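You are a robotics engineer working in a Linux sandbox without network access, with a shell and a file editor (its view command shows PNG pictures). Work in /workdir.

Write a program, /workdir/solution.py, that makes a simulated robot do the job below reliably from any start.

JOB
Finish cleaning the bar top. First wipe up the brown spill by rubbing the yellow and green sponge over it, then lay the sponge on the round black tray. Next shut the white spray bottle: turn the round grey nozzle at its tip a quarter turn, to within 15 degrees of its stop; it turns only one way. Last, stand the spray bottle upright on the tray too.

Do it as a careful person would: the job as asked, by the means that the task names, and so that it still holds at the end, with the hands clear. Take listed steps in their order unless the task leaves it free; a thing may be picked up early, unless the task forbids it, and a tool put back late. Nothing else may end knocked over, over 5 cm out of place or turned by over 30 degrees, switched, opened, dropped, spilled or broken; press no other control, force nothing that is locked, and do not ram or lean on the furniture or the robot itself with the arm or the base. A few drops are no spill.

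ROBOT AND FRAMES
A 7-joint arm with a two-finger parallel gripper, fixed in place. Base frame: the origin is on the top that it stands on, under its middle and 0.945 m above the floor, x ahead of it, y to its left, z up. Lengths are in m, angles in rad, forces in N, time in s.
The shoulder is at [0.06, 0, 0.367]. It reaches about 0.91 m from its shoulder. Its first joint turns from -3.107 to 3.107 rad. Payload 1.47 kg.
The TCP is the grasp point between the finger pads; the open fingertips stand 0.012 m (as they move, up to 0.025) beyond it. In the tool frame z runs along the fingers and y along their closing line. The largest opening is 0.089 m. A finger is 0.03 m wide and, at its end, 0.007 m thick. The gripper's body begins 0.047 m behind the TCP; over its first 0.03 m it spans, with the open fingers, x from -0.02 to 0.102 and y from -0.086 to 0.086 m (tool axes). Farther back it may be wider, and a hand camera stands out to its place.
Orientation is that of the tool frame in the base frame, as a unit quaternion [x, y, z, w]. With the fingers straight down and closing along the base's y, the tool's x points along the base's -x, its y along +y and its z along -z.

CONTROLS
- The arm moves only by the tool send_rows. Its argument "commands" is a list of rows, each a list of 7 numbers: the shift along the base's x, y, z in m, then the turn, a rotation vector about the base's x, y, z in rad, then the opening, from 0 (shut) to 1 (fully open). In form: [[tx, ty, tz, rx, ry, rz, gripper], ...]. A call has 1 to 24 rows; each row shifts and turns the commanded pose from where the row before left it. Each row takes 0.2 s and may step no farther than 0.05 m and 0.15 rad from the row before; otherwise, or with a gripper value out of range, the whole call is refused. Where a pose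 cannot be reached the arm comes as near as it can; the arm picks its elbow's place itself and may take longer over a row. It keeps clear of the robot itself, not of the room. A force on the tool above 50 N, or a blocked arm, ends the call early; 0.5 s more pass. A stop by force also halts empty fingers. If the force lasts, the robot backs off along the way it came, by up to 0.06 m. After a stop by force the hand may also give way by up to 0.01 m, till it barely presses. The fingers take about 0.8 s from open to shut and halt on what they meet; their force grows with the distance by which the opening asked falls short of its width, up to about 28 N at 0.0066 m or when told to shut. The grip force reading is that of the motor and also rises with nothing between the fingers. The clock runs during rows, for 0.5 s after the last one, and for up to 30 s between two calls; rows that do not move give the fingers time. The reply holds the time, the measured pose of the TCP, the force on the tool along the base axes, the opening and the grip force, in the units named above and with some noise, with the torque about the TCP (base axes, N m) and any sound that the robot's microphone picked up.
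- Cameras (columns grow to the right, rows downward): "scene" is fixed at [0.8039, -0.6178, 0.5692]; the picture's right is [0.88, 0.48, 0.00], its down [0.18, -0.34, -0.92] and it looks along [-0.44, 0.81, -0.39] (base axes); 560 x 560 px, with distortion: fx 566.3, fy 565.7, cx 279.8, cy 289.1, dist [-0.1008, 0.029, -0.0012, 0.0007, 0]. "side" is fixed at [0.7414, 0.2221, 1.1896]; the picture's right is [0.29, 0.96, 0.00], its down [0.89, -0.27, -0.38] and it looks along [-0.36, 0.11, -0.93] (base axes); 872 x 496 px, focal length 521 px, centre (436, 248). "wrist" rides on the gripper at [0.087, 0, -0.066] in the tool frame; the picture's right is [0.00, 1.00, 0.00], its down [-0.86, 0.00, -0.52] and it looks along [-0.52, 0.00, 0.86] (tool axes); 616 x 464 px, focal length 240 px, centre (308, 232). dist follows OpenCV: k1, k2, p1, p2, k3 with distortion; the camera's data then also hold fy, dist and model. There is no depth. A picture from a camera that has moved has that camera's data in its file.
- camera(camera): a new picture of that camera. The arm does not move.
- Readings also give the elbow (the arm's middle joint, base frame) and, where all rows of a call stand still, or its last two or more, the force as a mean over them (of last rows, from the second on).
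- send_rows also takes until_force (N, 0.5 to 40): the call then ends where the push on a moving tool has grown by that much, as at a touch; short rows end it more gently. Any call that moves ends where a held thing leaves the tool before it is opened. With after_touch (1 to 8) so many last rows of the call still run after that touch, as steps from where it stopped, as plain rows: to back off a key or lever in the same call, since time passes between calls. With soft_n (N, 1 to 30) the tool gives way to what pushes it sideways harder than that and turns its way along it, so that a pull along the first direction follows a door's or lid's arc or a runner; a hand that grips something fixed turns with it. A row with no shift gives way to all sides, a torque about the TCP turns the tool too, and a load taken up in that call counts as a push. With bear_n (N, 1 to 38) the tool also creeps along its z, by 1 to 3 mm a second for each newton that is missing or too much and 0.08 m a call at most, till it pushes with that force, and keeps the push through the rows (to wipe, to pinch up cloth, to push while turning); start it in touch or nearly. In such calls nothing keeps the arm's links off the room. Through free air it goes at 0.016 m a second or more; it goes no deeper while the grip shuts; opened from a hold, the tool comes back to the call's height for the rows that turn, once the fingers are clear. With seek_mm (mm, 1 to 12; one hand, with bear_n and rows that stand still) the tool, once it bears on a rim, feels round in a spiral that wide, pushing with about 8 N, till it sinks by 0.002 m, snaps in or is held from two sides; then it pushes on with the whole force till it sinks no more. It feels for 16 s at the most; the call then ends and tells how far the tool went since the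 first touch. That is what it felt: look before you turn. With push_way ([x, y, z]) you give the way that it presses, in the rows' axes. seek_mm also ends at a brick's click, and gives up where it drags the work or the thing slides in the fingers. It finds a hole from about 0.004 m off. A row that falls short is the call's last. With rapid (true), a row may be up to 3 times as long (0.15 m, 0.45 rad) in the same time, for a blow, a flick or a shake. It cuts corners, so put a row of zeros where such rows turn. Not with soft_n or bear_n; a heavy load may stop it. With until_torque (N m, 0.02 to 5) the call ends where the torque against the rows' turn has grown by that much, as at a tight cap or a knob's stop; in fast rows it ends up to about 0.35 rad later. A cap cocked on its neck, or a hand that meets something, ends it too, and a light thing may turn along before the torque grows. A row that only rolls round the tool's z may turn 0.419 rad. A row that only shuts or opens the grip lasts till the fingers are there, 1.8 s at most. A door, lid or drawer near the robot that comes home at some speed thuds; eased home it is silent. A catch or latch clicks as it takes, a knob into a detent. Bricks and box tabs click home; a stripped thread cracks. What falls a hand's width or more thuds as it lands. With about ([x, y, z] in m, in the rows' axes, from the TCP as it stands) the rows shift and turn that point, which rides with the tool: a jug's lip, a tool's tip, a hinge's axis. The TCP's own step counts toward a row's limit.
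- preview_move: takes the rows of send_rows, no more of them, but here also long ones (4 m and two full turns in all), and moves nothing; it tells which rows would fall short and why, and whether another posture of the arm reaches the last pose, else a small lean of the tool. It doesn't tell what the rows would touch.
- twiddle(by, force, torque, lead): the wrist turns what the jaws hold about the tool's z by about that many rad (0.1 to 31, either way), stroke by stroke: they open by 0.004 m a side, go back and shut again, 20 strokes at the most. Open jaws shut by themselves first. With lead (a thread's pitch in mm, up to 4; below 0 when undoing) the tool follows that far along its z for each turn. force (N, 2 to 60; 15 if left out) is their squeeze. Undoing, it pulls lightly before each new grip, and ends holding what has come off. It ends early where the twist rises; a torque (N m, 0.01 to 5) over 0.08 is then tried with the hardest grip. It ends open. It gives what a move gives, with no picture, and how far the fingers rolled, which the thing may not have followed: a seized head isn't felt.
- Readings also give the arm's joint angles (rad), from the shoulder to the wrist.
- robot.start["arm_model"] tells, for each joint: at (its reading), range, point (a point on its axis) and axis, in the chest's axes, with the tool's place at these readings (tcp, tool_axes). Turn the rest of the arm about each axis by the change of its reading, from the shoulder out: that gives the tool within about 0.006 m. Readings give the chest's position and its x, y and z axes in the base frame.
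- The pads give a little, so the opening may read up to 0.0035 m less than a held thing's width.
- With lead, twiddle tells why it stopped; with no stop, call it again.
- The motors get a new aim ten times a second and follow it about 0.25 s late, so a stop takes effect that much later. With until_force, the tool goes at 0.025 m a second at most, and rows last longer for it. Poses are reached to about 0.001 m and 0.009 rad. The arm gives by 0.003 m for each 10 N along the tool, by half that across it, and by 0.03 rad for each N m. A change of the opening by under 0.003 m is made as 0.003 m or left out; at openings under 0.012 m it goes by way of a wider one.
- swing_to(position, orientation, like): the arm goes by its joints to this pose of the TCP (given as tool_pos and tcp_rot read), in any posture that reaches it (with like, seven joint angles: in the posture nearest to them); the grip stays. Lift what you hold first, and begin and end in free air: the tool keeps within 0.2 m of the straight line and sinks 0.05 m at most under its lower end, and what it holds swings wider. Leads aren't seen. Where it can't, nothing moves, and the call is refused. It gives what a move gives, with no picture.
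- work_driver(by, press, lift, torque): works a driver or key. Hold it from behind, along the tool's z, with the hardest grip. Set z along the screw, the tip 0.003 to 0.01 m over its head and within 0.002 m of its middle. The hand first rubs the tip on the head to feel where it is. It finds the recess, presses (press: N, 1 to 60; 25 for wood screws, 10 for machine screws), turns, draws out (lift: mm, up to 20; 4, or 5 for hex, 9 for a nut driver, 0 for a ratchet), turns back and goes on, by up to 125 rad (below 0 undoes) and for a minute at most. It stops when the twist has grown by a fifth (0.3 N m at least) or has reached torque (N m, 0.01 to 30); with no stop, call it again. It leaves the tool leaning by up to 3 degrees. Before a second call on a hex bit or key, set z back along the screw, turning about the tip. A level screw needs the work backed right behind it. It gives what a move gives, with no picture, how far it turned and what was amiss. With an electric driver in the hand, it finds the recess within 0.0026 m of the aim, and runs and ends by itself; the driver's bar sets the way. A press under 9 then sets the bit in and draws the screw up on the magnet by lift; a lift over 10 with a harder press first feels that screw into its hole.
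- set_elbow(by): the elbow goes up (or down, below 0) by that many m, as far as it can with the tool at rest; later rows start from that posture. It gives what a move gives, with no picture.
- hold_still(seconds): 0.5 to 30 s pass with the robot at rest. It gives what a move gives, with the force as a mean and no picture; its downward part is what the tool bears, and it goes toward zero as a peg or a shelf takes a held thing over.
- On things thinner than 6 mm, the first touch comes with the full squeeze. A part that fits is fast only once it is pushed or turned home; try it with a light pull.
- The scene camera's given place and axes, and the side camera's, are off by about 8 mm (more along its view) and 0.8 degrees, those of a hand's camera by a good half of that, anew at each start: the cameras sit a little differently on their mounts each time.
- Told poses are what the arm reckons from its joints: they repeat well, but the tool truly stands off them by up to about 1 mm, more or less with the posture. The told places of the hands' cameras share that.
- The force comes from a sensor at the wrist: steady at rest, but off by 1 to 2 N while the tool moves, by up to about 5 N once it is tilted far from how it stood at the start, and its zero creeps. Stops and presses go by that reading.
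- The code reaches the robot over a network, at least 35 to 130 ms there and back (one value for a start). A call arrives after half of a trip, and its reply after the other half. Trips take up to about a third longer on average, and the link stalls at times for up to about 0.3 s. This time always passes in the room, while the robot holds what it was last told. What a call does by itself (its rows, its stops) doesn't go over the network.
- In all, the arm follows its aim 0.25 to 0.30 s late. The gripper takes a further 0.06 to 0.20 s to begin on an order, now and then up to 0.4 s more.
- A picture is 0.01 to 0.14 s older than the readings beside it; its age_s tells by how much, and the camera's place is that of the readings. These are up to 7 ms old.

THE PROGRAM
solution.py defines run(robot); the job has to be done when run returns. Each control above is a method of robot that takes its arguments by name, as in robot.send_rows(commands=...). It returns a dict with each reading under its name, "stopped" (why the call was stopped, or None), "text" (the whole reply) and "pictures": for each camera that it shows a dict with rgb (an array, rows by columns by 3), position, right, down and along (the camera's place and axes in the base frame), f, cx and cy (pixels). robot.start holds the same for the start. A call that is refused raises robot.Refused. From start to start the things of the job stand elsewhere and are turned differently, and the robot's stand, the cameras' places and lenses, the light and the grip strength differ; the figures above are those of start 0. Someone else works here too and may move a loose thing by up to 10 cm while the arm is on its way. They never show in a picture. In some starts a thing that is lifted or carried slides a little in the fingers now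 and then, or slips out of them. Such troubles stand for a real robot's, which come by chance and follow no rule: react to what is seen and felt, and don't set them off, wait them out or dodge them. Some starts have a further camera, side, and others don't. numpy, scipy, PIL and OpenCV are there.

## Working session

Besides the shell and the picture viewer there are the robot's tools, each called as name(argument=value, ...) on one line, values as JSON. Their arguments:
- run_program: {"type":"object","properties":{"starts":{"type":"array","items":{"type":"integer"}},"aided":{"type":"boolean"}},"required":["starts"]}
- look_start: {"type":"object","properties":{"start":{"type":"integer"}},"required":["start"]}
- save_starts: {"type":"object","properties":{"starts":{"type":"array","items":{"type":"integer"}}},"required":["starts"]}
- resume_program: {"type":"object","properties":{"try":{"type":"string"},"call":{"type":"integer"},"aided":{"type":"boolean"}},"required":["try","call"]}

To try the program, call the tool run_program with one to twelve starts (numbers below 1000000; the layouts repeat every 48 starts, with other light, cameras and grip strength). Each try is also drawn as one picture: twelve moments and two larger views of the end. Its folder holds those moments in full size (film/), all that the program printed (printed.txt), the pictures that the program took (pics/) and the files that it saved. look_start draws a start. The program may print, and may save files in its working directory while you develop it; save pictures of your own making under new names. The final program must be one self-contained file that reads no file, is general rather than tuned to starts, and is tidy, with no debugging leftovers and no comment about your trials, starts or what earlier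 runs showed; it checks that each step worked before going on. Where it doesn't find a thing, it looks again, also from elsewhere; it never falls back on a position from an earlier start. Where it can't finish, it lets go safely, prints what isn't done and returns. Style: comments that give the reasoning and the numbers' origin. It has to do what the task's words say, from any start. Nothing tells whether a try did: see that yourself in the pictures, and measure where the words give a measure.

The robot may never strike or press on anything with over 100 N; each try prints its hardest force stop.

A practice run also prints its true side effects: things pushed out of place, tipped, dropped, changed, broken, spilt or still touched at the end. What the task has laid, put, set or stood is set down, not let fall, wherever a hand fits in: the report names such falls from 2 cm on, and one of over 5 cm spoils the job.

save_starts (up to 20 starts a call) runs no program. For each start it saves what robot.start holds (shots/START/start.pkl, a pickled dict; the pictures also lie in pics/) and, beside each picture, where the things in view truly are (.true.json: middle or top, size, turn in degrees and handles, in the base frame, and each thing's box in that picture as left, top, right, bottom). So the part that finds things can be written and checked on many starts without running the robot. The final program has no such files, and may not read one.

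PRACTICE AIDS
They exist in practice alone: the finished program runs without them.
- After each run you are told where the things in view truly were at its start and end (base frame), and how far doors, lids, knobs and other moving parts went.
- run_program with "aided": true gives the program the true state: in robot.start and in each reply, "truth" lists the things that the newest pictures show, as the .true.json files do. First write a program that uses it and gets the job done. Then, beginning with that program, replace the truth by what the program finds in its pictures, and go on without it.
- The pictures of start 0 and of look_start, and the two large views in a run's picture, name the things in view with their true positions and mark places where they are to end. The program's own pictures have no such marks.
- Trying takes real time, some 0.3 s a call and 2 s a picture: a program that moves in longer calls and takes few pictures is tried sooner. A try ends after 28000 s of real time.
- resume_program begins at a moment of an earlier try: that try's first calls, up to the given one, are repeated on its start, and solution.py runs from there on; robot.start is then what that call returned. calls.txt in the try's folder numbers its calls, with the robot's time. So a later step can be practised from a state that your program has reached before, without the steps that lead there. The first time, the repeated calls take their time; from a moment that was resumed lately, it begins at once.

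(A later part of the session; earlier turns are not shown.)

```bash
cd /workdir/dev; cat p50_job.py
```

```text
# ---------------------------------------------------------------- the job

CAMERA_PLACE = np.array([0.087, 0, -0.066])
# Things are best seen 12 degrees above the picture's middle, clear of the fingers.
SIGHT_LINE = np.array([-0.33, 0, 0.944])
CARRY = TRAY_RIM + 0.018         # loads ride just above the tray's rim
CARRY_POSES = 9
SPONGE_TURNS = np.radians(np.arange(-200, 201, 25))   # on the way to the spill
SPONGE_GRIP = 0.039              # squashes the 0.06 m sponge with about 8 N
SPONGE_BALLS = np.array([(x, y, 0.016, 0.018) for x in (-.03, 0, .03) for y in (-.015, .015)])
NOZZLE_GAP, NECK_GAP, PRESS_GAP = 0.042, 0.052, 0.025


def camera_poses(target, distances, elevations, azimuths):
    """Tool poses that aim the camera at a point, and the azimuth of each."""
    poses, sides = [], []
    for distance, elevation, azimuth in product(distances, np.radians(elevations), azimuths):
        out = np.cos(elevation) * heading(azimuth) + np.sin(elevation) * EZ
        level = tool_frame(-out, heading(azimuth + np.pi / 2))
        for roll in np.radians(np.arange(0, 360, 60)):
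            rot = level @ turn(EZ, roll) @ tool_frame(SIGHT_LINE, EY).T
            poses.append((target + distance * out - rot @ CAMERA_PLACE, rot))
            sides.append(azimuth)
    return poses, np.array(sides)


def holding(thing, grip):
    """The tool's pose, for a grip given in the thing's own frame."""
    return thing.to_base(grip[0]), turn(EZ, thing.yaw) @ grip[1]


def held_balls(balls, grip):
    return np.column_stack([(balls[:, :3] - grip[0]) @ grip[1], balls[:, 3]])


def carry_path(start, goal, grip):
    """Tool poses that carry a thing level from above one place to above another."""
    return [holding(Thing((start.place + share * (goal.place - start.place)) * [1, 1, 0] + CARRY * EZ,
                          start.yaw + share * (goal.yaw - start.yaw)), grip)
            for share in np.linspace(0, 1, CARRY_POSES)]


def lowest_corner(rot, gap):
    """From the TCP to the middle between the fingertips' lowest corners."""
    side = -np.sign(np.round(rot[2, 0], 6)) * FINGER_WIDTH / 2
    return rot @ np.array([side, 0, fingertip(gap)])


def sponge_grips():
    """Grips across the sponge's width, leaning up to 30 degrees along it. The
    tips stay 0.009 m above its underside: it squashes 0.005 m in wiping."""
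    grips, costs = [], []
    for lean, flip in product(np.radians([0, 15, -15, 30, -30]), (1, -1)):
        rot = tool_frame(np.sin(lean) * EX - np.cos(lean) * EZ, flip * EY)
        pads = -(fingertip(SPONGE_GRIP) - 0.011) * rot[:, 2]
        grips.append((pads * [1, 1, 0] + (0.009 - lowest_corner(rot, SPONGE_GRIP)[2]) * EZ, rot))
        costs.append(0.012 * abs(lean))
    return grips, costs


def wipe_track(spill, yaw):
    """Zigzag of sponge places over the spill's points. It moves broadside on,
    in lanes a third of its length apart, and its middle reaches the spill's ends."""
    frame = Thing(spill.mean(0), yaw)
    own = frame.to_own(spill)
    low, high = own.min(0), own.max(0)
    middle = (low + high) / 2
    half = max((high[0] - low[0]) / 2 - 0.024, 0.004)
    stroke = max((high[1] - low[1]) / 2, 0.025)
    lanes = np.linspace(-half, half, int(np.ceil(2 * half / 0.032)) + 1)
    return [Thing(frame.to_base(middle + [lane, end * (-1) ** k * stroke, 0]), yaw)
            for k, lane in enumerate(lanes) for end in (-1, 1)]


def nozzle_grip(slant, roll, flip):
    """Pads on the nozzle's sides, in the bottle's frame. Slant 0 comes from the
    front, 90 degrees square to the axis; the whole is rolled about the axis. The
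    fingers' leading corner stays 0.003 m short of the head."""
    along = np.cos(slant) * EX - np.sin(slant) * EZ
    across = np.sin(slant) * EX + np.cos(slant) * EZ
    past_axis = 0.009 * np.cos(2 * slant) if slant else FINGER_WIDTH / 2
    corner = np.array([NOZZLE_ROOT - 0.003, 0, past_axis])
    tcp = corner - FINGER_WIDTH / 2 * across - fingertip(2 * NOZZLE_RADIUS) * along
    return NOZZLE_Z * EZ + turn(EX, roll) @ tcp, turn(EX, roll) @ tool_frame(along, flip * EY)


def neck_grips():
    """Level grips on the neck, just under the collar, which then bears the
    bottle if it slides. None comes within 60 degrees of the trigger."""
    grips, costs = [], []
    for side, dip in product(np.radians(np.arange(-120, 121, 20)), np.radians([0, 12])):
        along = -np.cos(dip) * heading(side) - np.sin(dip) * EZ
        rot = tool_frame(along, heading(side + np.pi / 2))
        if abs(side) > np.radians(50):
            grips.append((NECK_Z * EZ - 0.011 * along, rot))
            costs.append(0.02 * dip)
    return grips, costs


class Job:
    def __init__(self, robot):
        self.arm = Arm(robot.start)
        self.room = Room(self.arm)
        self.hand = Hand(robot, self.arm, self.room)
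        self.sponge = self.spill = self.bar = None
        self.grip = None         # how the sponge or the bottle is held, in its own frame
        self.holds = ""

    # ------------------------------------------------------------ looking

    def plan(self, paths, stages, costs=0.0, from_here=False):
        now = self.hand.posture
        return self.room.plan(paths, stages, now, costs, now if from_here else None)

    def look_from(self, poses, costs=0.0):
        """Take a picture from the best of these poses; gives it and the index."""
        plan = self.plan([[pose] for pose in poses], [Stage(self.hand.gap)], costs)
        if plan is None:
            raise Trouble("no place to look from")
        self.hand.travel(plan.posture)
        return self.hand.picture(), plan.index

    def overview(self, place, count=1):
        """Pictures of a place's surroundings from high up, from different sides."""
        poses, sides = camera_poses(place, (0.45, 0.55), (50, 70), np.radians(np.arange(0, 360, 45)))
        views, costs = [], np.zeros(len(poses))
        for _ in range(count):
            view, index = self.look_from(poses, costs)
            views.append(view)
            costs = costs + 0.05 * (abs(wrap(sides - sides[index])) < 1.2)
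        return views

    def sweep(self, offset):
        """Pictures of all that lies within reach, from about 0.65 m up: out along
        an inner arc and back along an outer one. The hand is rolled and leant
        differently for each, which the camera's calibration needs."""
        hand = self.hand
        if self.room.clutter is None and hand.pose[0][2] < 0.52:
            hand.move([shifted(hand.pose, (0.52 - hand.pose[0][2]) * EZ)], speed=0.15)
        way = 1 if hand.posture[0] > 0 else -1
        inner = [(way * (turned + offset), -0.55, 0, 1.9, -0.3 * roll, 1.7, roll) for turned, roll
                 in zip((1.0, 0.5, 0, -0.5, -1.0), way * np.array([-1.5, 0, 1.5, 0, -1.5]))]
        outer = [(way * (turned + offset), 0.35, 0, 1.05, -0.25 * roll, 1.5, roll) for turned, roll
                 in zip((-0.95, -0.5, 0, 0.5, 0.95), way * np.array([0, -1.0, 0, 1.0, 0]))]
        views = []
        for posture in inner + outer:
            hand.travel(np.array(posture, float))
            views.append(hand.picture())
        return views

    def survey(self):
        """Calibrate the camera, find the four things and map the rest."""
        room, views = self.room, []
        self.hand.grip(MAX_GAP)
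        for offset in (0, 0.25, -0.25):
            views += self.sweep(offset)
            calibrated = self.hand.mount.calibrate(views)
            room.tray, room.bottle = find_tray(views), find_bottle(views)
            self.sponge, self.spill = find_sponge(views), find_spill(views)
            missing = [name for name, thing in (("tray", room.tray), ("bottle", room.bottle),
                                                ("sponge", self.sponge), ("spill", self.spill))
                       if thing is None]
            if calibrated and not missing:
                self.bar, room.clutter = map_bar(views, room, self.sponge, self.spill)
                return
        raise Trouble("not found: " + (", ".join(missing) or "the camera's mounting"))

    def relocate(self, find, last, name):
        """Look for a thing round its last place, then everywhere."""
        for look in (lambda: self.overview(last.place), lambda: self.overview(last.place, 3),
                     lambda: self.sweep(0.1)):
            thing = find(look())
            if thing is not None:
                return thing
        raise Trouble(f"the {name} is not to be seen")

    def see_sponge(self):
        """Update the sponge from where the hand is; tells whether it lies as thought."""
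        before = self.sponge
        self.sponge = find_sponge([self.hand.picture()])
        if self.sponge is None:
            self.sponge = before
            self.sponge = self.relocate(find_sponge, before, "sponge")
            return False
        turned = wrap(self.sponge.yaw - before.yaw, np.pi)
        self.sponge = self.sponge._replace(yaw=before.yaw + turned)
        return (level_distance(self.sponge.place, before.place) < 0.012 and abs(turned) < 0.2
                and self.sponge.rest == before.rest)

    # ------------------------------------------------------------ the sponge

    def plan_pickup(self, sponge):
        """A grip on the sponge from which the spill can be wiped, with its plan."""
        paths, costs, options = [], [], []
        for (grip, cost), turned in product(zip(*sponge_grips()), SPONGE_TURNS):
            pose, track = holding(sponge, grip), wipe_track(self.spill, sponge.yaw + turned)
            paths.append([shifted(pose, 0.065 * EZ), pose] + carry_path(sponge, track[0], grip)
                         + [holding(place, grip) for place in track[:2] + track[-2:]])
            costs.append(cost + 0.003 * abs(turned))
            options.append(grip)
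        plan = self.plan(paths, [Stage(MAX_GAP, touch="bar")] * 2 + [Stage(SPONGE_GRIP, touch="bar")] * (CARRY_POSES + 4),
                         np.array(costs))
        return plan and (options[plan.index], plan)

    def take_sponge(self):
        hand = self.hand
        for _ in range(10):
            flat = self.sponge.rest in ("flat", "flipped")
            pickup = flat and self.plan_pickup(self.sponge)
            if not pickup or pickup[1].clearance < 0.03 and self.drag_goal() is not None:
                self.drag_sponge() if flat else self.topple_sponge()
                continue
            grip, plan = pickup
            hand.grip(MAX_GAP)
            hand.travel(plan.posture)
            if not self.see_sponge():
                continue
            pose = holding(self.sponge, grip)
            above = shifted(pose, 0.065 * EZ)
            hand.move([shifted(pose, 0.04 * EZ)])
            if hand.follow([pose], speed=0.025, until_force=6):
                hand.move([above])
                self.see_sponge()
                continue
            hand.grip(SPONGE_GRIP)
            if hand.squeeze > 3:
                self.grip, self.holds = grip, "sponge"
                hand.follow([shifted(pose, CARRY * EZ)], speed=0.06)
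                if self.has_sponge():
                    return
            self.holds = ""
            hand.grip(MAX_GAP)
            hand.move([above])
            self.see_sponge()
        raise Trouble("the sponge could not be picked up")

    def has_sponge(self):
        """Empty fingers at this opening read no force; on the sponge, about 8 N."""
        return self.hand.squeeze > 2.5 and self.hand.gap > SPONGE_GRIP - 0.004

    def held_thing(self):
        """Where the held thing is now, going by the grip."""
        pos, rot = self.hand.pose
        own = rot @ self.grip[1].T
        return Thing(pos - own @ self.grip[0], np.arctan2(own[1, 0], own[0, 0]))

    def drag_goal(self):
        """The nearest place on the way to the spill where the sponge can be
        gripped with room to spare, else the best one short of the spill."""
        sponge, best, best_clearance = self.sponge, None, 0
        way = unit((self.spill.mean(0) - sponge.place) * [1, 1, 0])
        for distance in np.arange(0.03, 0.45, 0.025):
            there = sponge._replace(place=sponge.place + distance * way)
            apart = box_distance(there.to_own(self.spill), -SPONGE / 2, SPONGE / 2).min()
            if apart < (-0.01 if best is None else 0.003):
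                break
            pickup = self.plan_pickup(there)
            if pickup and pickup[1].clearance > best_clearance + 0.004:
                best, best_clearance = there, pickup[1].clearance
                if best_clearance > 0.045:
                    break
        return best

    def drag_sponge(self):
        """Draw the sponge towards the spill under two fingertips: the hand
        reaches farther that way, and fits into tighter corners."""
        sponge, goal = self.sponge, self.drag_goal()
        if goal is None:
            raise Trouble("no place from which the sponge could be gripped")
        shift = goal.place - sponge.place
        # Pressed behind its middle it slides; pressed ahead of it, it slowly rolls
        # over, so that is done only for want of reach, and for a short way.
        for ahead, length in ((-0.008, 1), (-0.008, 0.06), (-0.001, 0.04), (0.007, 0.025), (0.014, 0.018)):
            stroke = unit(shift) * min(length, np.linalg.norm(shift) + 0.006)
            if self.press_and_draw(sponge.place + ahead * unit(shift) + SPONGE[2] * EZ, stroke):
                return
        raise Trouble("the sponge is out of reach")

    def topple_sponge(self):
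        """Roll a sponge that stands on a narrow side back onto a broad one."""
        sponge = self.sponge
        height = SPONGE[1] if sponge.rest == "side" else SPONGE[0]
        across = heading(sponge.yaw + np.pi / 2)
        inward = np.sign(across @ (self.room.tray.place - sponge.place)) * across
        for way in (inward, -inward):
            if self.press_and_draw(sponge.place + 0.008 * way + height * EZ, height * way):
                return
        raise Trouble("the sponge stands on its side, out of reach")

    def press_and_draw(self, point, stroke):
        """Press on the sponge at this point and draw along; False if out of reach."""
        hand, paths, costs = self.hand, [], []
        outward = np.arctan2(*(point - self.arm.shoulder)[1::-1])
        for side, lean, flip in product(np.radians([0, 15, -15, 35, -35, 90, -90, 135, -135, 180]),
                                        np.radians([12, 25, 35, 43, 50, 58]), (1, -1)):
            rot = tool_frame(np.sin(lean) * heading(outward + side) - np.cos(lean) * EZ,
                             flip * heading(outward + side + np.pi / 2))
            pose = (point - 0.005 * EZ - lowest_corner(rot, PRESS_GAP), rot)
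            paths.append([shifted(pose, 0.05 * EZ)] + [shifted(pose, s * stroke) for s in np.linspace(0, 1, 6)]
                         + [shifted(pose, stroke + 0.05 * EZ)])
            costs.append(0.01 * lean + 0.01 * (rot[2, 0] < 0))    # the camera sees more from above
        plan = self.plan(paths, [Stage(PRESS_GAP, touch="bar")] * 8, np.array(costs))
        if plan is None:
            return False
        hand.grip(PRESS_GAP)
        hand.travel(plan.posture)
        before = self.sponge
        if self.see_sponge():
            pressed = shifted(paths[plan.index][1], self.sponge.place - before.place)
            hand.move([shifted(pressed, 0.017 * EZ)])
            hand.follow([shifted(pressed, -0.004 * EZ)], speed=0.02, until_force=3)
            hand.follow([shifted(hand.pose, stroke)], speed=0.05, bear_n=4, push_way=[0, 0, -1])
            hand.move([shifted(hand.pose, 0.05 * EZ)])
            self.sponge = self.sponge._replace(place=self.sponge.place + stroke)
            self.see_sponge()
        return True

    def carry_sponge(self, goals, costs, onward):
        """Carry the sponge low over the bar to above the best of the goals, from
        which `onward(goal)` lists the places that it has to reach next."""
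        hand, here = self.hand, self.held_thing()
        stage = Stage(SPONGE_GRIP, held_balls(SPONGE_BALLS, self.grip), "bar")
        paths = [carry_path(here, goal, self.grip) + [holding(p, self.grip) for p in onward(goal)]
                 for goal in goals]
        plan = self.plan(paths, [stage] * len(paths[0]), costs, from_here=True)
        if plan is not None and plan.clearance > TIGHT:
            hand.follow(paths[plan.index][:CARRY_POSES])
        else:
            # The arm needs another posture for it.
            plan = self.plan([path[CARRY_POSES - 1:] for path in paths], [stage] * len(paths[0][CARRY_POSES - 1:]), costs)
            if plan is None:
                raise Trouble("no way to carry the sponge")
            hand.travel(plan.posture, stage._replace(touch=""))
        self.check_sponge()
        if level_distance(hand.pose[0], paths[plan.index][CARRY_POSES - 1][0]) > 0.01:
            raise Trouble("the carry ended early")
        return goals[plan.index]

    def check_sponge(self):
        if not self.has_sponge():
            self.sponge, self.holds = self.held_thing()._replace(place=self.held_thing().place * [1, 1, 0]), ""
            raise Trouble("the sponge slipped out")

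    def wipe(self):
        """Rub over the spill, there and back, till no brown is left."""
        hand = self.hand
        for _ in range(4):
            if self.holds != "sponge":
                self.take_sponge()
            turns = SPONGE_TURNS
            goals = [wipe_track(self.spill, self.held_thing().yaw + t)[0] for t in turns]

            def corners(goal):
                track = wipe_track(self.spill, goal.yaw)
                return track[:2] + track[-2:]

            goal = self.carry_sponge(goals, 0.003 * abs(turns), corners)
            track = [holding(place, self.grip) for place in wipe_track(self.spill, goal.yaw)]
            hand.move([shifted(track[0], 0.018 * EZ)])
            hand.follow([shifted(track[0], -0.004 * EZ)], speed=0.02, until_force=3)
            self.check_sponge()
            # 6 N keeps the whole underside on the bar and the fingertips off it.
            hand.follow(track[1:] + track[-2::-1], speed=0.06, origin=track[0],
                        bear_n=6, push_way=[0, 0, -1])
            self.check_sponge()
            hand.follow([shifted(hand.pose, CARRY * EZ)], speed=0.06)
            self.check_sponge()
            left = self.spill_left()
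            if left is None:
                return
            self.spill = left
        raise Trouble("some of the spill is still there")

    def spill_left(self):
        """What is left of the spill, seen past the sponge from two places, since
        the lamps' glare can hide it from one."""
        hand, middle, views = self.hand, self.spill.mean(0), []
        rot = hand.pose[1]
        stage = Stage(SPONGE_GRIP, held_balls(SPONGE_BALLS, self.grip))
        sight = rot @ np.array([-0.18, 0, 0.984])    # 21 degrees above the picture's middle
        for side in (-1, 1, 0):
            options = list(product((0.2, 0.25), (0.06, 0.03, 0)))
            poses = [(middle + sight * height / sight[2] + side * aside * rot[:, 1] - rot @ CAMERA_PLACE, rot)
                     for height, aside in options]
            paths = [[between(hand.pose, pose, s) for s in (0.33, 0.67, 1)] for pose in poses]
            plan = self.plan(paths, [stage] * 3, np.array([0.2 * (h - a) for h, a in options]), from_here=True)
            if plan is not None and len(views) < 2:
                hand.follow([poses[plan.index]])
                self.check_sponge()
                views.append(hand.picture())
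        return find_spill(views, self.spill)

    def lay_sponge(self):
        """Lay the sponge on the half of the tray that is away from the bottle."""
        hand, room = self.hand, self.room
        if self.holds != "sponge":
            self.take_sponge()
        tray = room.tray
        away = np.arctan2(*(tray.place - room.bottle.place)[1::-1])
        options = list(product(np.radians([0, 45, -45, 90, -90]), np.radians([0, 40, -40, 80, -80])))
        goals = [Thing((tray.place + 0.075 * heading(away + side)) * [1, 1, 0] + TRAY_FLOOR * EZ,
                       self.held_thing().yaw + turned) for side, turned in options]
        costs = np.array([0.004 * abs(side) + 0.003 * abs(turned) for side, turned in options])
        goal = self.carry_sponge(goals, costs, lambda goal: [goal])
        self.see_tray()
        if level_distance(goal.place, room.tray.place) > TRAY_FLAT - 0.055:
            raise Trouble("the tray has been moved")
        pose = holding(goal, self.grip)
        hand.move([shifted(pose, 0.018 * EZ)])
        hand.follow([shifted(pose, -0.002 * EZ)], speed=0.015, until_force=2.5)
        self.sponge, self.holds = goal, ""
        hand.grip(0.08)
        hand.move([shifted(hand.pose, 0.07 * EZ)])
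        self.see_sponge()
        if not self.sponge_on_tray():
            raise Trouble("the sponge does not lie on the tray")

    def sponge_on_tray(self):
        return (self.sponge.rest in ("flat", "flipped")
                and level_distance(self.sponge.place, self.room.tray.place) < TRAY_FLAT - 0.03)

    def see_tray(self):
        self.room.tray = find_tray([self.hand.picture()], self.room.tray) or self.room.tray

    # ------------------------------------------------------------ the bottle

    def study_bottle(self):
        """Fix the bottle's pose from two close views that show the trigger;
        gives the angle that the nozzle has still to turn, or None if unclear."""
        room = self.room
        self.hand.grip(NOZZLE_GAP)
        for _ in range(3):
            bottle, views = room.bottle, []
            poses, sides = camera_poses(bottle.to_base([-0.025, 0, 0.24]), (0.19, 0.23), (30, 50),
                                        bottle.yaw + np.pi + np.radians(np.arange(-140, 141, 20)))
            costs = 0.006 * abs(abs(wrap(sides - bottle.yaw)) - np.radians(105))
            while len(views) < 2:
                view, index = self.look_from(poses, costs)
                views.append(view)
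                found = fit_bottle(views, bottle)
                if found is None:
                    break
                room.bottle = bottle = found
                costs = costs + 0.04 * np.maximum(0, 1.2 - abs(wrap(sides - sides[index])))
            else:
                return nozzle_angle(views, bottle)
            room.bottle = find_bottle(views[-1:]) or self.relocate(find_bottle, bottle, "bottle")
        raise Trouble("the bottle's pose is unclear")

    def bottle_in_place(self):
        """Whether a picture from here shows the bottle where it is thought to be."""
        before = self.room.bottle
        found = fit_bottle([self.hand.picture()], before)
        nozzle = [NOZZLE_ROOT, 0, 0]
        return found is not None and level_distance(found.to_base(nozzle), before.to_base(nozzle)) < 0.004

    def shut_nozzle(self):
        """Turn the nozzle till its OFF label is on top."""
        for _ in range(6):
            angle = self.study_bottle()
            if angle is None:
                raise Trouble("the nozzle's labels could not be read")
            if angle < np.radians(8):
                return
            # Where the arm cannot swing through it all, it takes a second grip.
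            for share in (1, 1 / 2, 1 / 3):
                if self.turn_nozzle(angle * share):
                    break
            else:
                raise Trouble("the nozzle is out of reach")
        raise Trouble("the nozzle does not follow the fingers")

    def turn_nozzle(self, angle):
        """One stroke, anticlockwise as seen from the front, which is the way from
        the OFF label to the top. False if the arm cannot make it."""
        hand, bottle, paths, costs = self.hand, self.room.bottle, [], []
        # The closing line never goes past upright, to keep off the trigger.
        firsts = np.linspace(angle - np.pi / 2, np.pi / 2, int((np.pi - angle) / 0.25) + 1)
        for slant, first, flip in product(np.radians([90, 68, 45, 22, 0]), firsts, (1, -1)):
            arc = [holding(bottle, nozzle_grip(slant, roll, flip)) for roll in np.linspace(first, first - angle, 9)]
            paths.append([backed_off(arc[0], 0.05)] + arc + [backed_off(arc[-1], 0.05)])
            costs.append(0.008 * abs(np.sin(2 * slant)) + 0.004 * abs(first - angle / 2) + 0.003 * (flip < 0))
        plan = self.plan(paths, [Stage(NOZZLE_GAP, touch="bottle")] * 11, np.array(costs))
        if plan is None:
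            return False
        ready, *arc, done = paths[plan.index]
        hand.grip(NOZZLE_GAP)
        hand.travel(plan.posture)
        hand.move([ready])
        if not self.bottle_in_place():
            return True
        hand.move([arc[0]], speed=0.04)
        if self.bottle_in_place():
            hand.move([arc[0]])
            hand.grip(0)
            if abs(hand.gap - 2 * NOZZLE_RADIUS) < 0.004:
                hand.follow(arc[1:], spin=0.3, origin=arc[0])
            hand.grip(NOZZLE_GAP)
        hand.move([backed_off(hand.pose, 0.05)], speed=0.05)
        return True

    def bottle_goals(self):
        """Places on the tray's level part, clear of the sponge."""
        tray = self.room.tray.place * [1, 1, 0] + TRAY_FLOOR * EZ
        away = np.arctan2(*(tray - self.sponge.place)[1::-1])
        places = [tray + radius * heading(away + side)
                  for radius, side in ((0.06, 0), (0.075, 0.7), (0.075, -0.7), (0.09, 0))]
        return [p for p in places if level_distance(p, self.sponge.place) > 0.115] or places[-1:]

    def stand_bottle(self):
        """Carry the bottle by its neck, level and low, and set it on the tray."""
        hand, room = self.hand, self.room
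        bottle, paths, costs, options = room.bottle, [], [], []
        for (grip, cost), place, turned in product(zip(*neck_grips()), self.bottle_goals()[:3],
                                                   np.radians([0, 40, -40, 80, -80, 120, -120])):
            goal = Thing(place, bottle.yaw + turned)
            pose, last = holding(bottle, grip), holding(goal, grip)
            paths.append([backed_off(pose, 0.07), pose] + carry_path(bottle, goal, grip)
                         + [last, backed_off(last, 0.07)])
            costs.append(cost + 0.003 * abs(turned) + 0.03 * level_distance(place, bottle.place))
            options.append((grip, goal))
        load = held_balls(BOTTLE_BALLS[:6] * [0, 0, 1, 1] + [0, 0, 0, 0.0], neck_grips()[0][0])
        stages = ([Stage(NECK_GAP, touch="bottle")] * 2 + [Stage(NECK_GAP, load, carrying_bottle=True)] * (CARRY_POSES + 1)
                  + [Stage(NECK_GAP, carrying_bottle=True)])
        plan = self.plan(paths, stages, np.array(costs))
        if plan is None:
            raise Trouble("no way to carry the bottle to the tray")
        (ready, pose, *carry, last, _), (grip, goal) = paths[plan.index], options[plan.index]
        hand.grip(NECK_GAP)
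        hand.travel(plan.posture)
        if not self.bottle_in_place():
            self.study_bottle()
            raise Trouble("the bottle has been moved")
        hand.move([pose], speed=0.04)
        empty = hand.load()
        hand.grip(0)
        if abs(hand.gap - 0.031) > 0.005:
            hand.grip(NECK_GAP)
            hand.move([ready], speed=0.05)
            self.study_bottle()
            raise Trouble("the fingers missed the bottle's neck")
        self.grip, self.holds = grip, "bottle"
        hand.move(carry[:1], speed=0.05)
        weight = hand.load() - empty
        hand.move(carry[1:], speed=0.08, spin=0.35)
        self.see_tray()
        hand.move([shifted(last, 0.014 * EZ)], speed=0.04)
        hand.follow([shifted(last, -0.006 * EZ)], speed=0.01, until_force=0.7 * weight)
        self.holds, room.bottle = "", goal
        hand.grip(NECK_GAP)
        hand.move([backed_off(hand.pose, 0.07)], speed=0.05)
        self.bottle_in_place()


def run(robot):
    job = Job(robot)
    job.survey()
    for step in (job.wipe, job.lay_sponge, job.shut_nozzle, job.stand_bottle):
        for _ in range(3):
            try:
                step()
                break
            except Trouble as trouble:
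                print(step.__name__, trouble)
```

```bash
cd /workdir/dev; cat p30_view.py p31_find.py
```

```text
# ---------------------------------------------------------------- pictures

BODY_EDGE = np.array([0.022, 0, -0.047])     # the gripper's body fills the picture below this
COLUMN_BALLS = [(z * EZ, COLUMN_RADIUS) for z in np.arange(0.12, 0.41, 0.04)]


def ramp(values, zero, one):
    return np.clip((values - zero) / (one - zero), 0, 1)


def box_corners(low, high):
    return np.array(list(product(*zip(low, high))), float)


def tamed(misses, scale):
    """Residuals whose squares grow only logarithmically, so that outliers count little."""
    return np.sign(misses) * scale * np.sqrt(np.log1p((misses / scale) ** 2))


class Mount:
    """How the hand camera really sits: a shift and a turn, in its own axes, from
    its told pose. They are a few millimetres and half a degree, too much for the
    0.014 m long nozzle, so they are measured from the survey's pictures."""

    SPREAD = np.array([0.005] * 3 + [0.008] * 3)

    def __init__(self):
        self.error = np.zeros(6)
        self.bar_colour = np.full(3, 215.0)

    @staticmethod
    def correct(origin, axes, error):
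        return origin + axes @ error[:3], axes @ Rotation.from_rotvec(error[3:]).as_matrix()

    def calibrate(self, views):
        """Make the rays to matching spots of any two pictures meet. Most spots
        are wood grain, whose rays must also meet on the bar top, at z = 0."""
        pairs = []
        self.balance(views)
        for i, j in combinations(range(len(views)), 2):
            (rays_i, looks_i), (rays_j, looks_j) = views[i].spots, views[j].spots
            if min(len(rays_i), len(rays_j)) > 1:
                pairs += [(i, j, *rays_i[m.queryIdx], *rays_j[m.trainIdx])
                          for m, second in cv2.BFMatcher().knnMatch(looks_i, looks_j, k=2)
                          if m.distance < 0.75 * second.distance]
        if len(pairs) < 100:
            return False
        pairs = np.array(pairs)
        i, j = pairs[:, :2].astype(int).T
        told = [np.array([view.told[k] for view in views]) for k in (0, 1)]

        def misses(error):
            """By how many pixels each pair's rays miss each other, and the bar top."""
            origin, axes = self.correct(*told, error)
            a, b, base = apply(axes[i], pairs[:, 2:5]), apply(axes[j], pairs[:, 5:]), origin[j] - origin[i]
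            normal = np.cross(a, b)
            sine = np.linalg.norm(normal, axis=1) + 1e-9
            far_a, far_b = ((np.cross(base, v) * normal).sum(1) / sine ** 2 for v in (b, a))
            far = np.hypot(far_a, far_b) + 0.1
            height = (origin[i, 2] + far_a * a[:, 2] + origin[j, 2] + far_b * b[:, 2]) / 2
            return views[0].f / far * np.array([(base * normal).sum(1) / sine, height * sine])

        def fit(gate, more):
            """One robust fit, to the pairs that miss by less than `gate` pixels."""
            good = abs(misses(self.error)) < gate
            good[1] &= good[0]
            self.error = optimize.least_squares(
                lambda e: np.concatenate([tamed(misses(e)[good], gate / 5),
                                          0.3 * e / self.SPREAD, more(e)]),
                self.error, x_scale=self.SPREAD).x
            return good[0].sum()

        self.error = np.zeros(6)
        for gate in (8, 3, 1.2):
            agreeing = fit(gate, lambda e: [])
        # From afar a shift looks much like a turn; the near fingertips tell them apart.
        fingers = self.finger_misses(views)
        self.stats = off = fingers(self.error)
        if abs(off).max() < 15 and abs(off[:2] - off[2:]).max() < 3.5:
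            agreeing = fit(1.5, lambda e: 5 * fingers(e))
        return agreeing > 100 and (abs(self.error) < 5 * self.SPREAD).all()

    def balance(self, views):
        """The pale bar top, which is the brightest fifth of what is not burnt
        out, is the yardstick for all colours, whatever the light."""
        pixels = np.concatenate([view.rgb[view.open][::7] for view in views]).astype(float)
        pixels = pixels[pixels.max(1) < 252]
        self.bar_colour = np.median(pixels[pixels.sum(1) > np.percentile(pixels.sum(1), 80)], 0)

    def finger_misses(self, views):
        """A function of the error: by how many pixels the model's fingertips miss
        the top and the inner corner of their outlines. In the brightest of all
        pictures, pixel by pixel, only the black fingers stay dark."""
        fine = 4
        bright = np.max([view.rgb for view in views], 0).mean(-1, dtype=np.float32)
        bright = cv2.resize(cv2.GaussianBlur(bright, (0, 0), 0.7), None, fx=fine, fy=fine)
        half, tip = views[0].gap / 2, fingertip(views[0].gap)
        marks, seen = [], []
        for side in (-1, 1):
            marks += [(0.0158, side * (half + 0.004), tip + 0.0005), (-0.015, side * half, tip)]
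            pos, rot = views[0].tool
            u, v = np.round(fine * views[0].project(pos + rot @ [0, side * half, tip - 0.008])).astype(int)
            window = bright[v - 55 * fine:v + 40 * fine, u - 45 * fine:u + 45 * fine]
            dark, light = window[55 * fine, 45 * fine], np.median(window[:10 * fine])
            blobs, _ = ndimage.label(window <= dark + 0.3 * (light - dark))
            finger = blobs == blobs[55 * fine, 45 * fine]
            top = (finger.sum(1) > 6 * fine).argmax()
            inner = np.nonzero(finger.sum(0) > 2 * fine)[0][::side][:1].sum()
            seen += [(v + top + 0.5) / fine - 55.5, (u + inner + 0.5) / fine - 45.5]
        seen = (np.array(seen) - views[0].centre[[1, 0, 1, 0]]) / views[0].f
        told = np.mean([(view.tool[0] + np.array(marks) @ view.tool[1].T - view.told[0]) @ view.told[1]
                        for view in views], 0)

        def misses(error):
            origin, axes = self.correct(np.zeros(3), np.eye(3), error)
            own = (told - origin) @ axes
            return views[0].f * (own[range(4), [1, 0, 1, 0]] / own[:, 2] - seen)

        return misses


class View:
    """One picture from the hand camera."""

    def __init__(self, picture, mount, tool, gap, robot_balls):
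        self.rgb, self.mount = picture["rgb"], mount
        self.tool, self.gap, self.robot_balls = tool, gap, robot_balls
        self.f, self.centre = picture["f"], np.array([picture["cx"], picture["cy"]]) - 0.5
        axes = np.column_stack([picture[name] for name in ("right", "down", "along")])
        self.told = np.array(picture["position"], float), Rotation.from_matrix(axes).as_matrix()
        self.shape = self.rgb.shape[:2]

    @property
    def pose(self):
        return self.mount.correct(*self.told, self.mount.error)

    def own_rays(self, pixels):
        flat = (np.asarray(pixels, float) - self.centre) / self.f
        return unit(np.concatenate([flat, np.ones_like(flat[..., :1])], -1))

    def project(self, points):
        origin, axes = self.pose
        own = (points - origin) @ axes
        return self.centre + self.f * own[..., :2] / np.maximum(own[..., 2:], 1e-3)

    def onto(self, pixels, height):
        """Where the pixels' rays meet a level plane."""
        origin, axes = self.pose
        rays = self.own_rays(pixels) @ axes.T
        return origin + rays * (height - origin[2]) / np.minimum(rays[..., 2:], -1e-3)

    def read(self, image, points, outside=0):
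        """The image's values where these points appear."""
        pixels = np.clip(self.project(points), -9, 9999).astype(np.float32)
        table = np.zeros((-(-pixels[..., 0].size // 1000) * 1000, 2), np.float32)
        table[:pixels[..., 0].size] = pixels.reshape(-1, 2)
        values = cv2.remap(np.asarray(image, np.float32), table.reshape(-1, 1000, 2), None,
                           cv2.INTER_LINEAR, borderValue=(outside,) * 3)
        return values.reshape(-1, *image.shape[2:])[:pixels[..., 0].size].reshape(points.shape[:-1] + image.shape[2:])

    @cached_property
    def open(self):
        """The pixels that the robot does not hide."""
        rays = self.own_rays(np.stack(np.indices(self.shape)[::-1], -1)).astype(np.float32)
        origin, axes = self.told
        seen = np.ones(self.shape, bool)
        seen[int(self.project(self.tool[0] + self.tool[1] @ BODY_EDGE)[1]):] = False
        for centre, radius in [*zip(*self.robot_balls), *COLUMN_BALLS]:
            own = (centre - origin) @ axes
            distance = np.linalg.norm(own)
            if distance > 0.03:
                seen &= rays @ (own / distance).astype(np.float32) < np.sqrt(1 - ((radius + 0.004) / distance) ** 2)
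        for outline in (box_corners(*PLATE), box_corners([*POLE - 0.03, 0.1], [*POLE + 0.03, 0.5])):
            if ((outline - origin) @ axes[:, 2]).min() > 0.02:
                hull = cv2.convexHull(self.project(outline).astype(np.int32))
                seen &= cv2.fillConvexPoly(np.ones(self.shape, np.uint8), hull, 0) > 0
        return seen

    @cached_property
    def tints(self):
        """Lightness, log(green / red) and log(blue / green), against the bar top."""
        colour = cv2.GaussianBlur((self.rgb / self.mount.bar_colour).astype(np.float32), (0, 0), 0.6) + 0.02
        red, green, blue = np.moveaxis(colour, -1, 0)
        return green, np.log(green / red), np.log(blue / green)

    # The colours, each from 0 to 1. In the two tints the bar and all that is white,
    # grey or black lie at (0, 0) to (0.1, 0.1), the scourer near (0.5, -0.25), the
    # foam (-0.05, -0.5), the collar (0.8, 0.07), the spill (-0.17, -0.24), and the
    # floor (-0.2, -0.12) at a lightness of 0.3. The limits lie between these.

    @cached_property
    def green(self):
        _, a, b = self.tints
        return ramp(a, 0.12, 0.3) * ramp(b, -0.04, -0.11)

    @cached_property
    def yellow(self):
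        _, a, b = self.tints
        return ramp(a - 0.8 * b, 0.1, 0.22) * ramp(b, -0.12, -0.25) * (1 - self.green)

    @cached_property
    def teal(self):
        light, a, b = self.tints
        return ramp(a, 0.25, 0.45) * ramp(b, -0.1, -0.04) * ramp(light, 0.06, 0.1)

    @cached_property
    def brown(self):
        light, a, b = self.tints
        return (ramp(b, -0.07, -0.15) * ramp(a, -0.04, -0.1) * ramp(a, -0.36, -0.28)
                * ramp(light, 0.4, 0.5) * (1 - self.yellow))

    @cached_property
    def black(self):
        light, a, b = self.tints
        return ramp(light, 0.72, 0.58) * ramp(a + b, -0.14, -0.04) * ramp(a, 0.28, 0.2)

    @cached_property
    def edge_layers(self):
        light, a, b = self.tints
        return np.dstack([np.log(light), a, b, self.teal])

    @cached_property
    def spots(self):
        """Rays to distinctive spots, and what each looks like."""
        grey = cv2.cvtColor(self.rgb, cv2.COLOR_RGB2GRAY)
        sift = cv2.SIFT_create(1500, contrastThreshold=0.012, enable_precise_upscale=True)
        spots, looks = sift.detectAndCompute(grey, self.open.astype(np.uint8))
        return self.own_rays(np.reshape([spot.pt for spot in spots], (-1, 2))), looks

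# ---------------------------------------------------------------- finding things

def level_grid(height, step, middle=(0.45, 0), half=(0.7, 1.0)):
    """Points on a level plane; by default over all that is in reach."""
    x, y = (m + np.arange(-h, h + step / 2, step) for m, h in zip(middle, half))
    return np.stack(np.broadcast_arrays(x[:, None], y, height), -1)


def votes(views, colour, points):
    """For each point: the sum of this colour over the views, and how many see it."""
    seen = [view.read(view.open, points) for view in views]
    return (sum(view.read(getattr(view, colour), points) * s for view, s in zip(views, seen)), sum(seen))


def find_tray(views, near=None):
    """The place where a black disc of the tray's size fits best, with none round it."""
    step = 0.004
    grid = level_grid(TRAY_RIM, step) if near is None else level_grid(TRAY_RIM, step, near.place, (0.36, 0.36))
    black, seen = votes(views, "black", grid)
    radius = level_distance(level_grid(0, step, (0, 0), (0.2, 0.2)), 0)
    inside, round_it = ramp(radius, TRAY_RADIUS + step / 2, TRAY_RADIUS - step / 2), radius < 0.2
    share = np.minimum(seen, 1) * (2 * black / np.maximum(seen, 1e-6) - 1)
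    score = cv2.filter2D(share, -1, (2 * inside - 1) * round_it, borderType=cv2.BORDER_CONSTANT)
    if near is not None:
        # Where too little of the rim shows, the tray is taken to have stayed.
        score -= 1500 * level_distance(grid, near.place)
    place = grid.reshape(-1, 3)[score.argmax()] * [1, 1, 0]
    distance = level_distance(grid, place)
    within, ring = distance < TRAY_RADIUS, abs(distance - TRAY_RADIUS - 0.015) < 0.008
    if (np.minimum(seen, 1)[within].mean() > (0.6 if near is None else 0.15)
            and black[within].sum() > 0.6 * seen[within].sum() and black[ring].sum() <= 0.4 * seen[ring].sum()):
        return Thing(place)
    return None


def find_spill(views):
    """Points all over the spill: the smoothest brown patch with pale bar top round
    it. The cork coaster has its colour and size, but is more speckled than wood."""
    step = 0.003
    grid = level_grid(0, step)
    brown, seen = votes(views, "brown", grid)
    patches, _ = ndimage.label(ndimage.binary_opening(brown > np.maximum(0.4 * seen, 1.3), iterations=2))
    grains = [abs(cv2.GaussianBlur(view.tints[0], (0, 0), 0.7) / cv2.GaussianBlur(view.tints[0], (0, 0), 2) - 1)
              for view in views]
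    best, least = None, 1.5
    for k in 1 + np.nonzero(np.bincount(patches.ravel())[1:] * step ** 2 > 0.0025)[0]:
        patch = ndimage.binary_fill_holes(patches == k)
        inner = grid[ndimage.binary_erosion(patch, iterations=4)]
        ring = grid[abs(ndimage.distance_transform_edt(~patch) * step - 0.025) < 0.008]
        speckle = []
        for view, grain in zip(views, grains):
            pale = ring[view.read((view.tints[0] > 0.8) & view.open, ring) > 0.99]
            if len(inner) and view.read(view.brown * view.open, inner).mean() > 0.85 and len(pale) > len(ring) / 2:
                speckle.append(np.median(view.read(grain, inner)) / np.median(view.read(grain, pale) + 0.001))
        if DEBUG: print('   patch',grid[patch].mean(0),len(speckle),np.median(speckle))
        if len(speckle) > 1 and np.median(speckle) < least:
            best, least = grid[patch], np.median(speckle)
    return best


def spill_remains(views, spill):
    """The points round the former spill that are brown in any view (a lamp's
    glare can hide them in another), and the share of it that the views show."""
    step = 0.002
    grid = level_grid(0, step, spill.mean(0), np.ptp(spill, axis=0) / 2 + 0.03)
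    brown, seen = np.zeros(grid.shape[:2], bool), np.zeros(len(spill), bool)
    for view in views:
        clear = view.open & ~ndimage.binary_dilation(view.green + view.yellow > 0.5, iterations=4)
        brown |= view.read(view.brown * clear, grid) > 0.5
        seen |= view.read(clear, spill) > 0.5
    return grid[ndimage.binary_opening(brown, np.ones((2, 2)))], seen.mean()


# How the sponge is turned from lying flat, green side up, in each way it can rest.
SPONGE_RESTS = {"flat": np.eye(3), "flipped": turn(EX, np.pi), "side": turn(EX, np.pi / 2),
                "end": turn(EY, np.pi / 2) @ turn(EX, np.pi / 2)}


def sponge_height(rest):
    return abs(SPONGE_RESTS[rest][2]) @ SPONGE


def sponge_skin(step=0.003):
    """Points on the sponge about its middle, their normals times area, and which are green."""
    points, normals = [], []
    for axis, side in product(range(3), (-1, 1)):
        counts = np.where(np.arange(3) == axis, 1, np.round(SPONGE / step)).astype(int)
        face = ((np.indices(counts).reshape(3, -1).T + 0.5) / counts - 0.5) * SPONGE
        face[:, axis] = side * SPONGE[axis] / 2
        points.append(face)
        normals.append(0 * face + side * np.eye(3)[axis] * SPONGE.prod() / SPONGE[axis] / len(face))
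    points = np.concatenate(points)
    return points, np.concatenate(normals), points[:, 2] > SPONGE[2] / 2 - SCOURER


def find_sponge(views, tray=None, rests=tuple(SPONGE_RESTS)):
    """The pose in which the sponge's model covers the most green and yellow
    pixels and the fewest others."""
    skin, normals, is_green = sponge_skin()
    # Red: what a green point earns; green: what a yellow one earns; blue: seen at all.
    gains = [np.dstack([2 * v.green + 1.2 * v.yellow - 1, 2 * v.yellow + 1.2 * v.green - 1, 1 + 0 * v.green])
             * v.open[..., None] for v in views]

    def thing(x, rest):
        on_tray = tray is not None and level_distance(x[:2], tray.place[:2]) < TRAY_FLAT
        return Thing(np.array([x[0], x[1], TRAY_FLOOR * on_tray]), x[2], rest)

    def cover(x, rest, used):
        """Pixels matched less pixels missed, pixels seen, and pixels in all."""
        own = SPONGE_RESTS[rest].T
        points = thing(x, rest).to_base(skin @ own + sponge_height(rest) / 2 * EZ)
        facing, sums = normals @ own @ turn(EZ, x[2]).T, np.zeros(3)
        for k in used:
            rays = views[k].pose[0] - points
            area = np.maximum((rays * facing).sum(1), 0) * views[k].f ** 2 / (rays ** 2).sum(1) ** 1.5
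            gain = views[k].read(gains[k], points)
            sums += area @ np.where(is_green, gain[:, 0], gain[:, 1]), area @ gain[:, 2], area.sum()
        return sums

    guesses = []
    for view in views:
        blobs, count = ndimage.label(ndimage.binary_opening((view.green + view.yellow > 0.5) & view.open))
        for k in 1 + np.nonzero(np.bincount(blobs.ravel())[1:] > 100)[0]:
            place = view.onto(np.argwhere(blobs == k).mean(0)[::-1], 0.025)
            size = (blobs == k).sum() * (np.linalg.norm(place - view.pose[0]) / view.f) ** 2
            if (0.0012 < size < 0.04 and level_distance(place, 0) < 1.2
                    and all(level_distance(place, other) > 0.025 for other in guesses)):
                guesses.append(place)
    trials = []
    for place, rest in product(guesses, rests):
        used = [k for k, view in enumerate(views) if view.read(1 + 0 * view.green, place[None])[0]]
        turns = np.arange(0, 2 * np.pi if rest in ("side", "end") else np.pi, np.pi / 8)
        score, yaw = max((cover(np.array([*place[:2], yaw]), rest, used)[0], yaw) for yaw in turns)
        trials.append((score, np.array([*place[:2], yaw]), rest, used))
    best, most = None, 0
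    for _, x, rest, used in sorted(trials, key=lambda trial: -trial[0])[:5]:
        x = optimize.minimize(lambda x: -cover(x, rest, used)[0], x, method="Nelder-Mead", options=dict(
            initial_simplex=x + np.vstack([np.zeros(3), np.diag([0.012, 0.012, 0.3])]), xatol=5e-4, fatol=1)).x
        score, seen, whole = cover(x, rest, used)
        if DEBUG: print('   sponge',x,rest,score,score/seen,seen/whole)
        if score > max(most, 0.55 * seen) and seen > 0.3 * whole:
            best, most = thing(x, rest), score
    return best

SPECKLED=1;DEBUG=0
```

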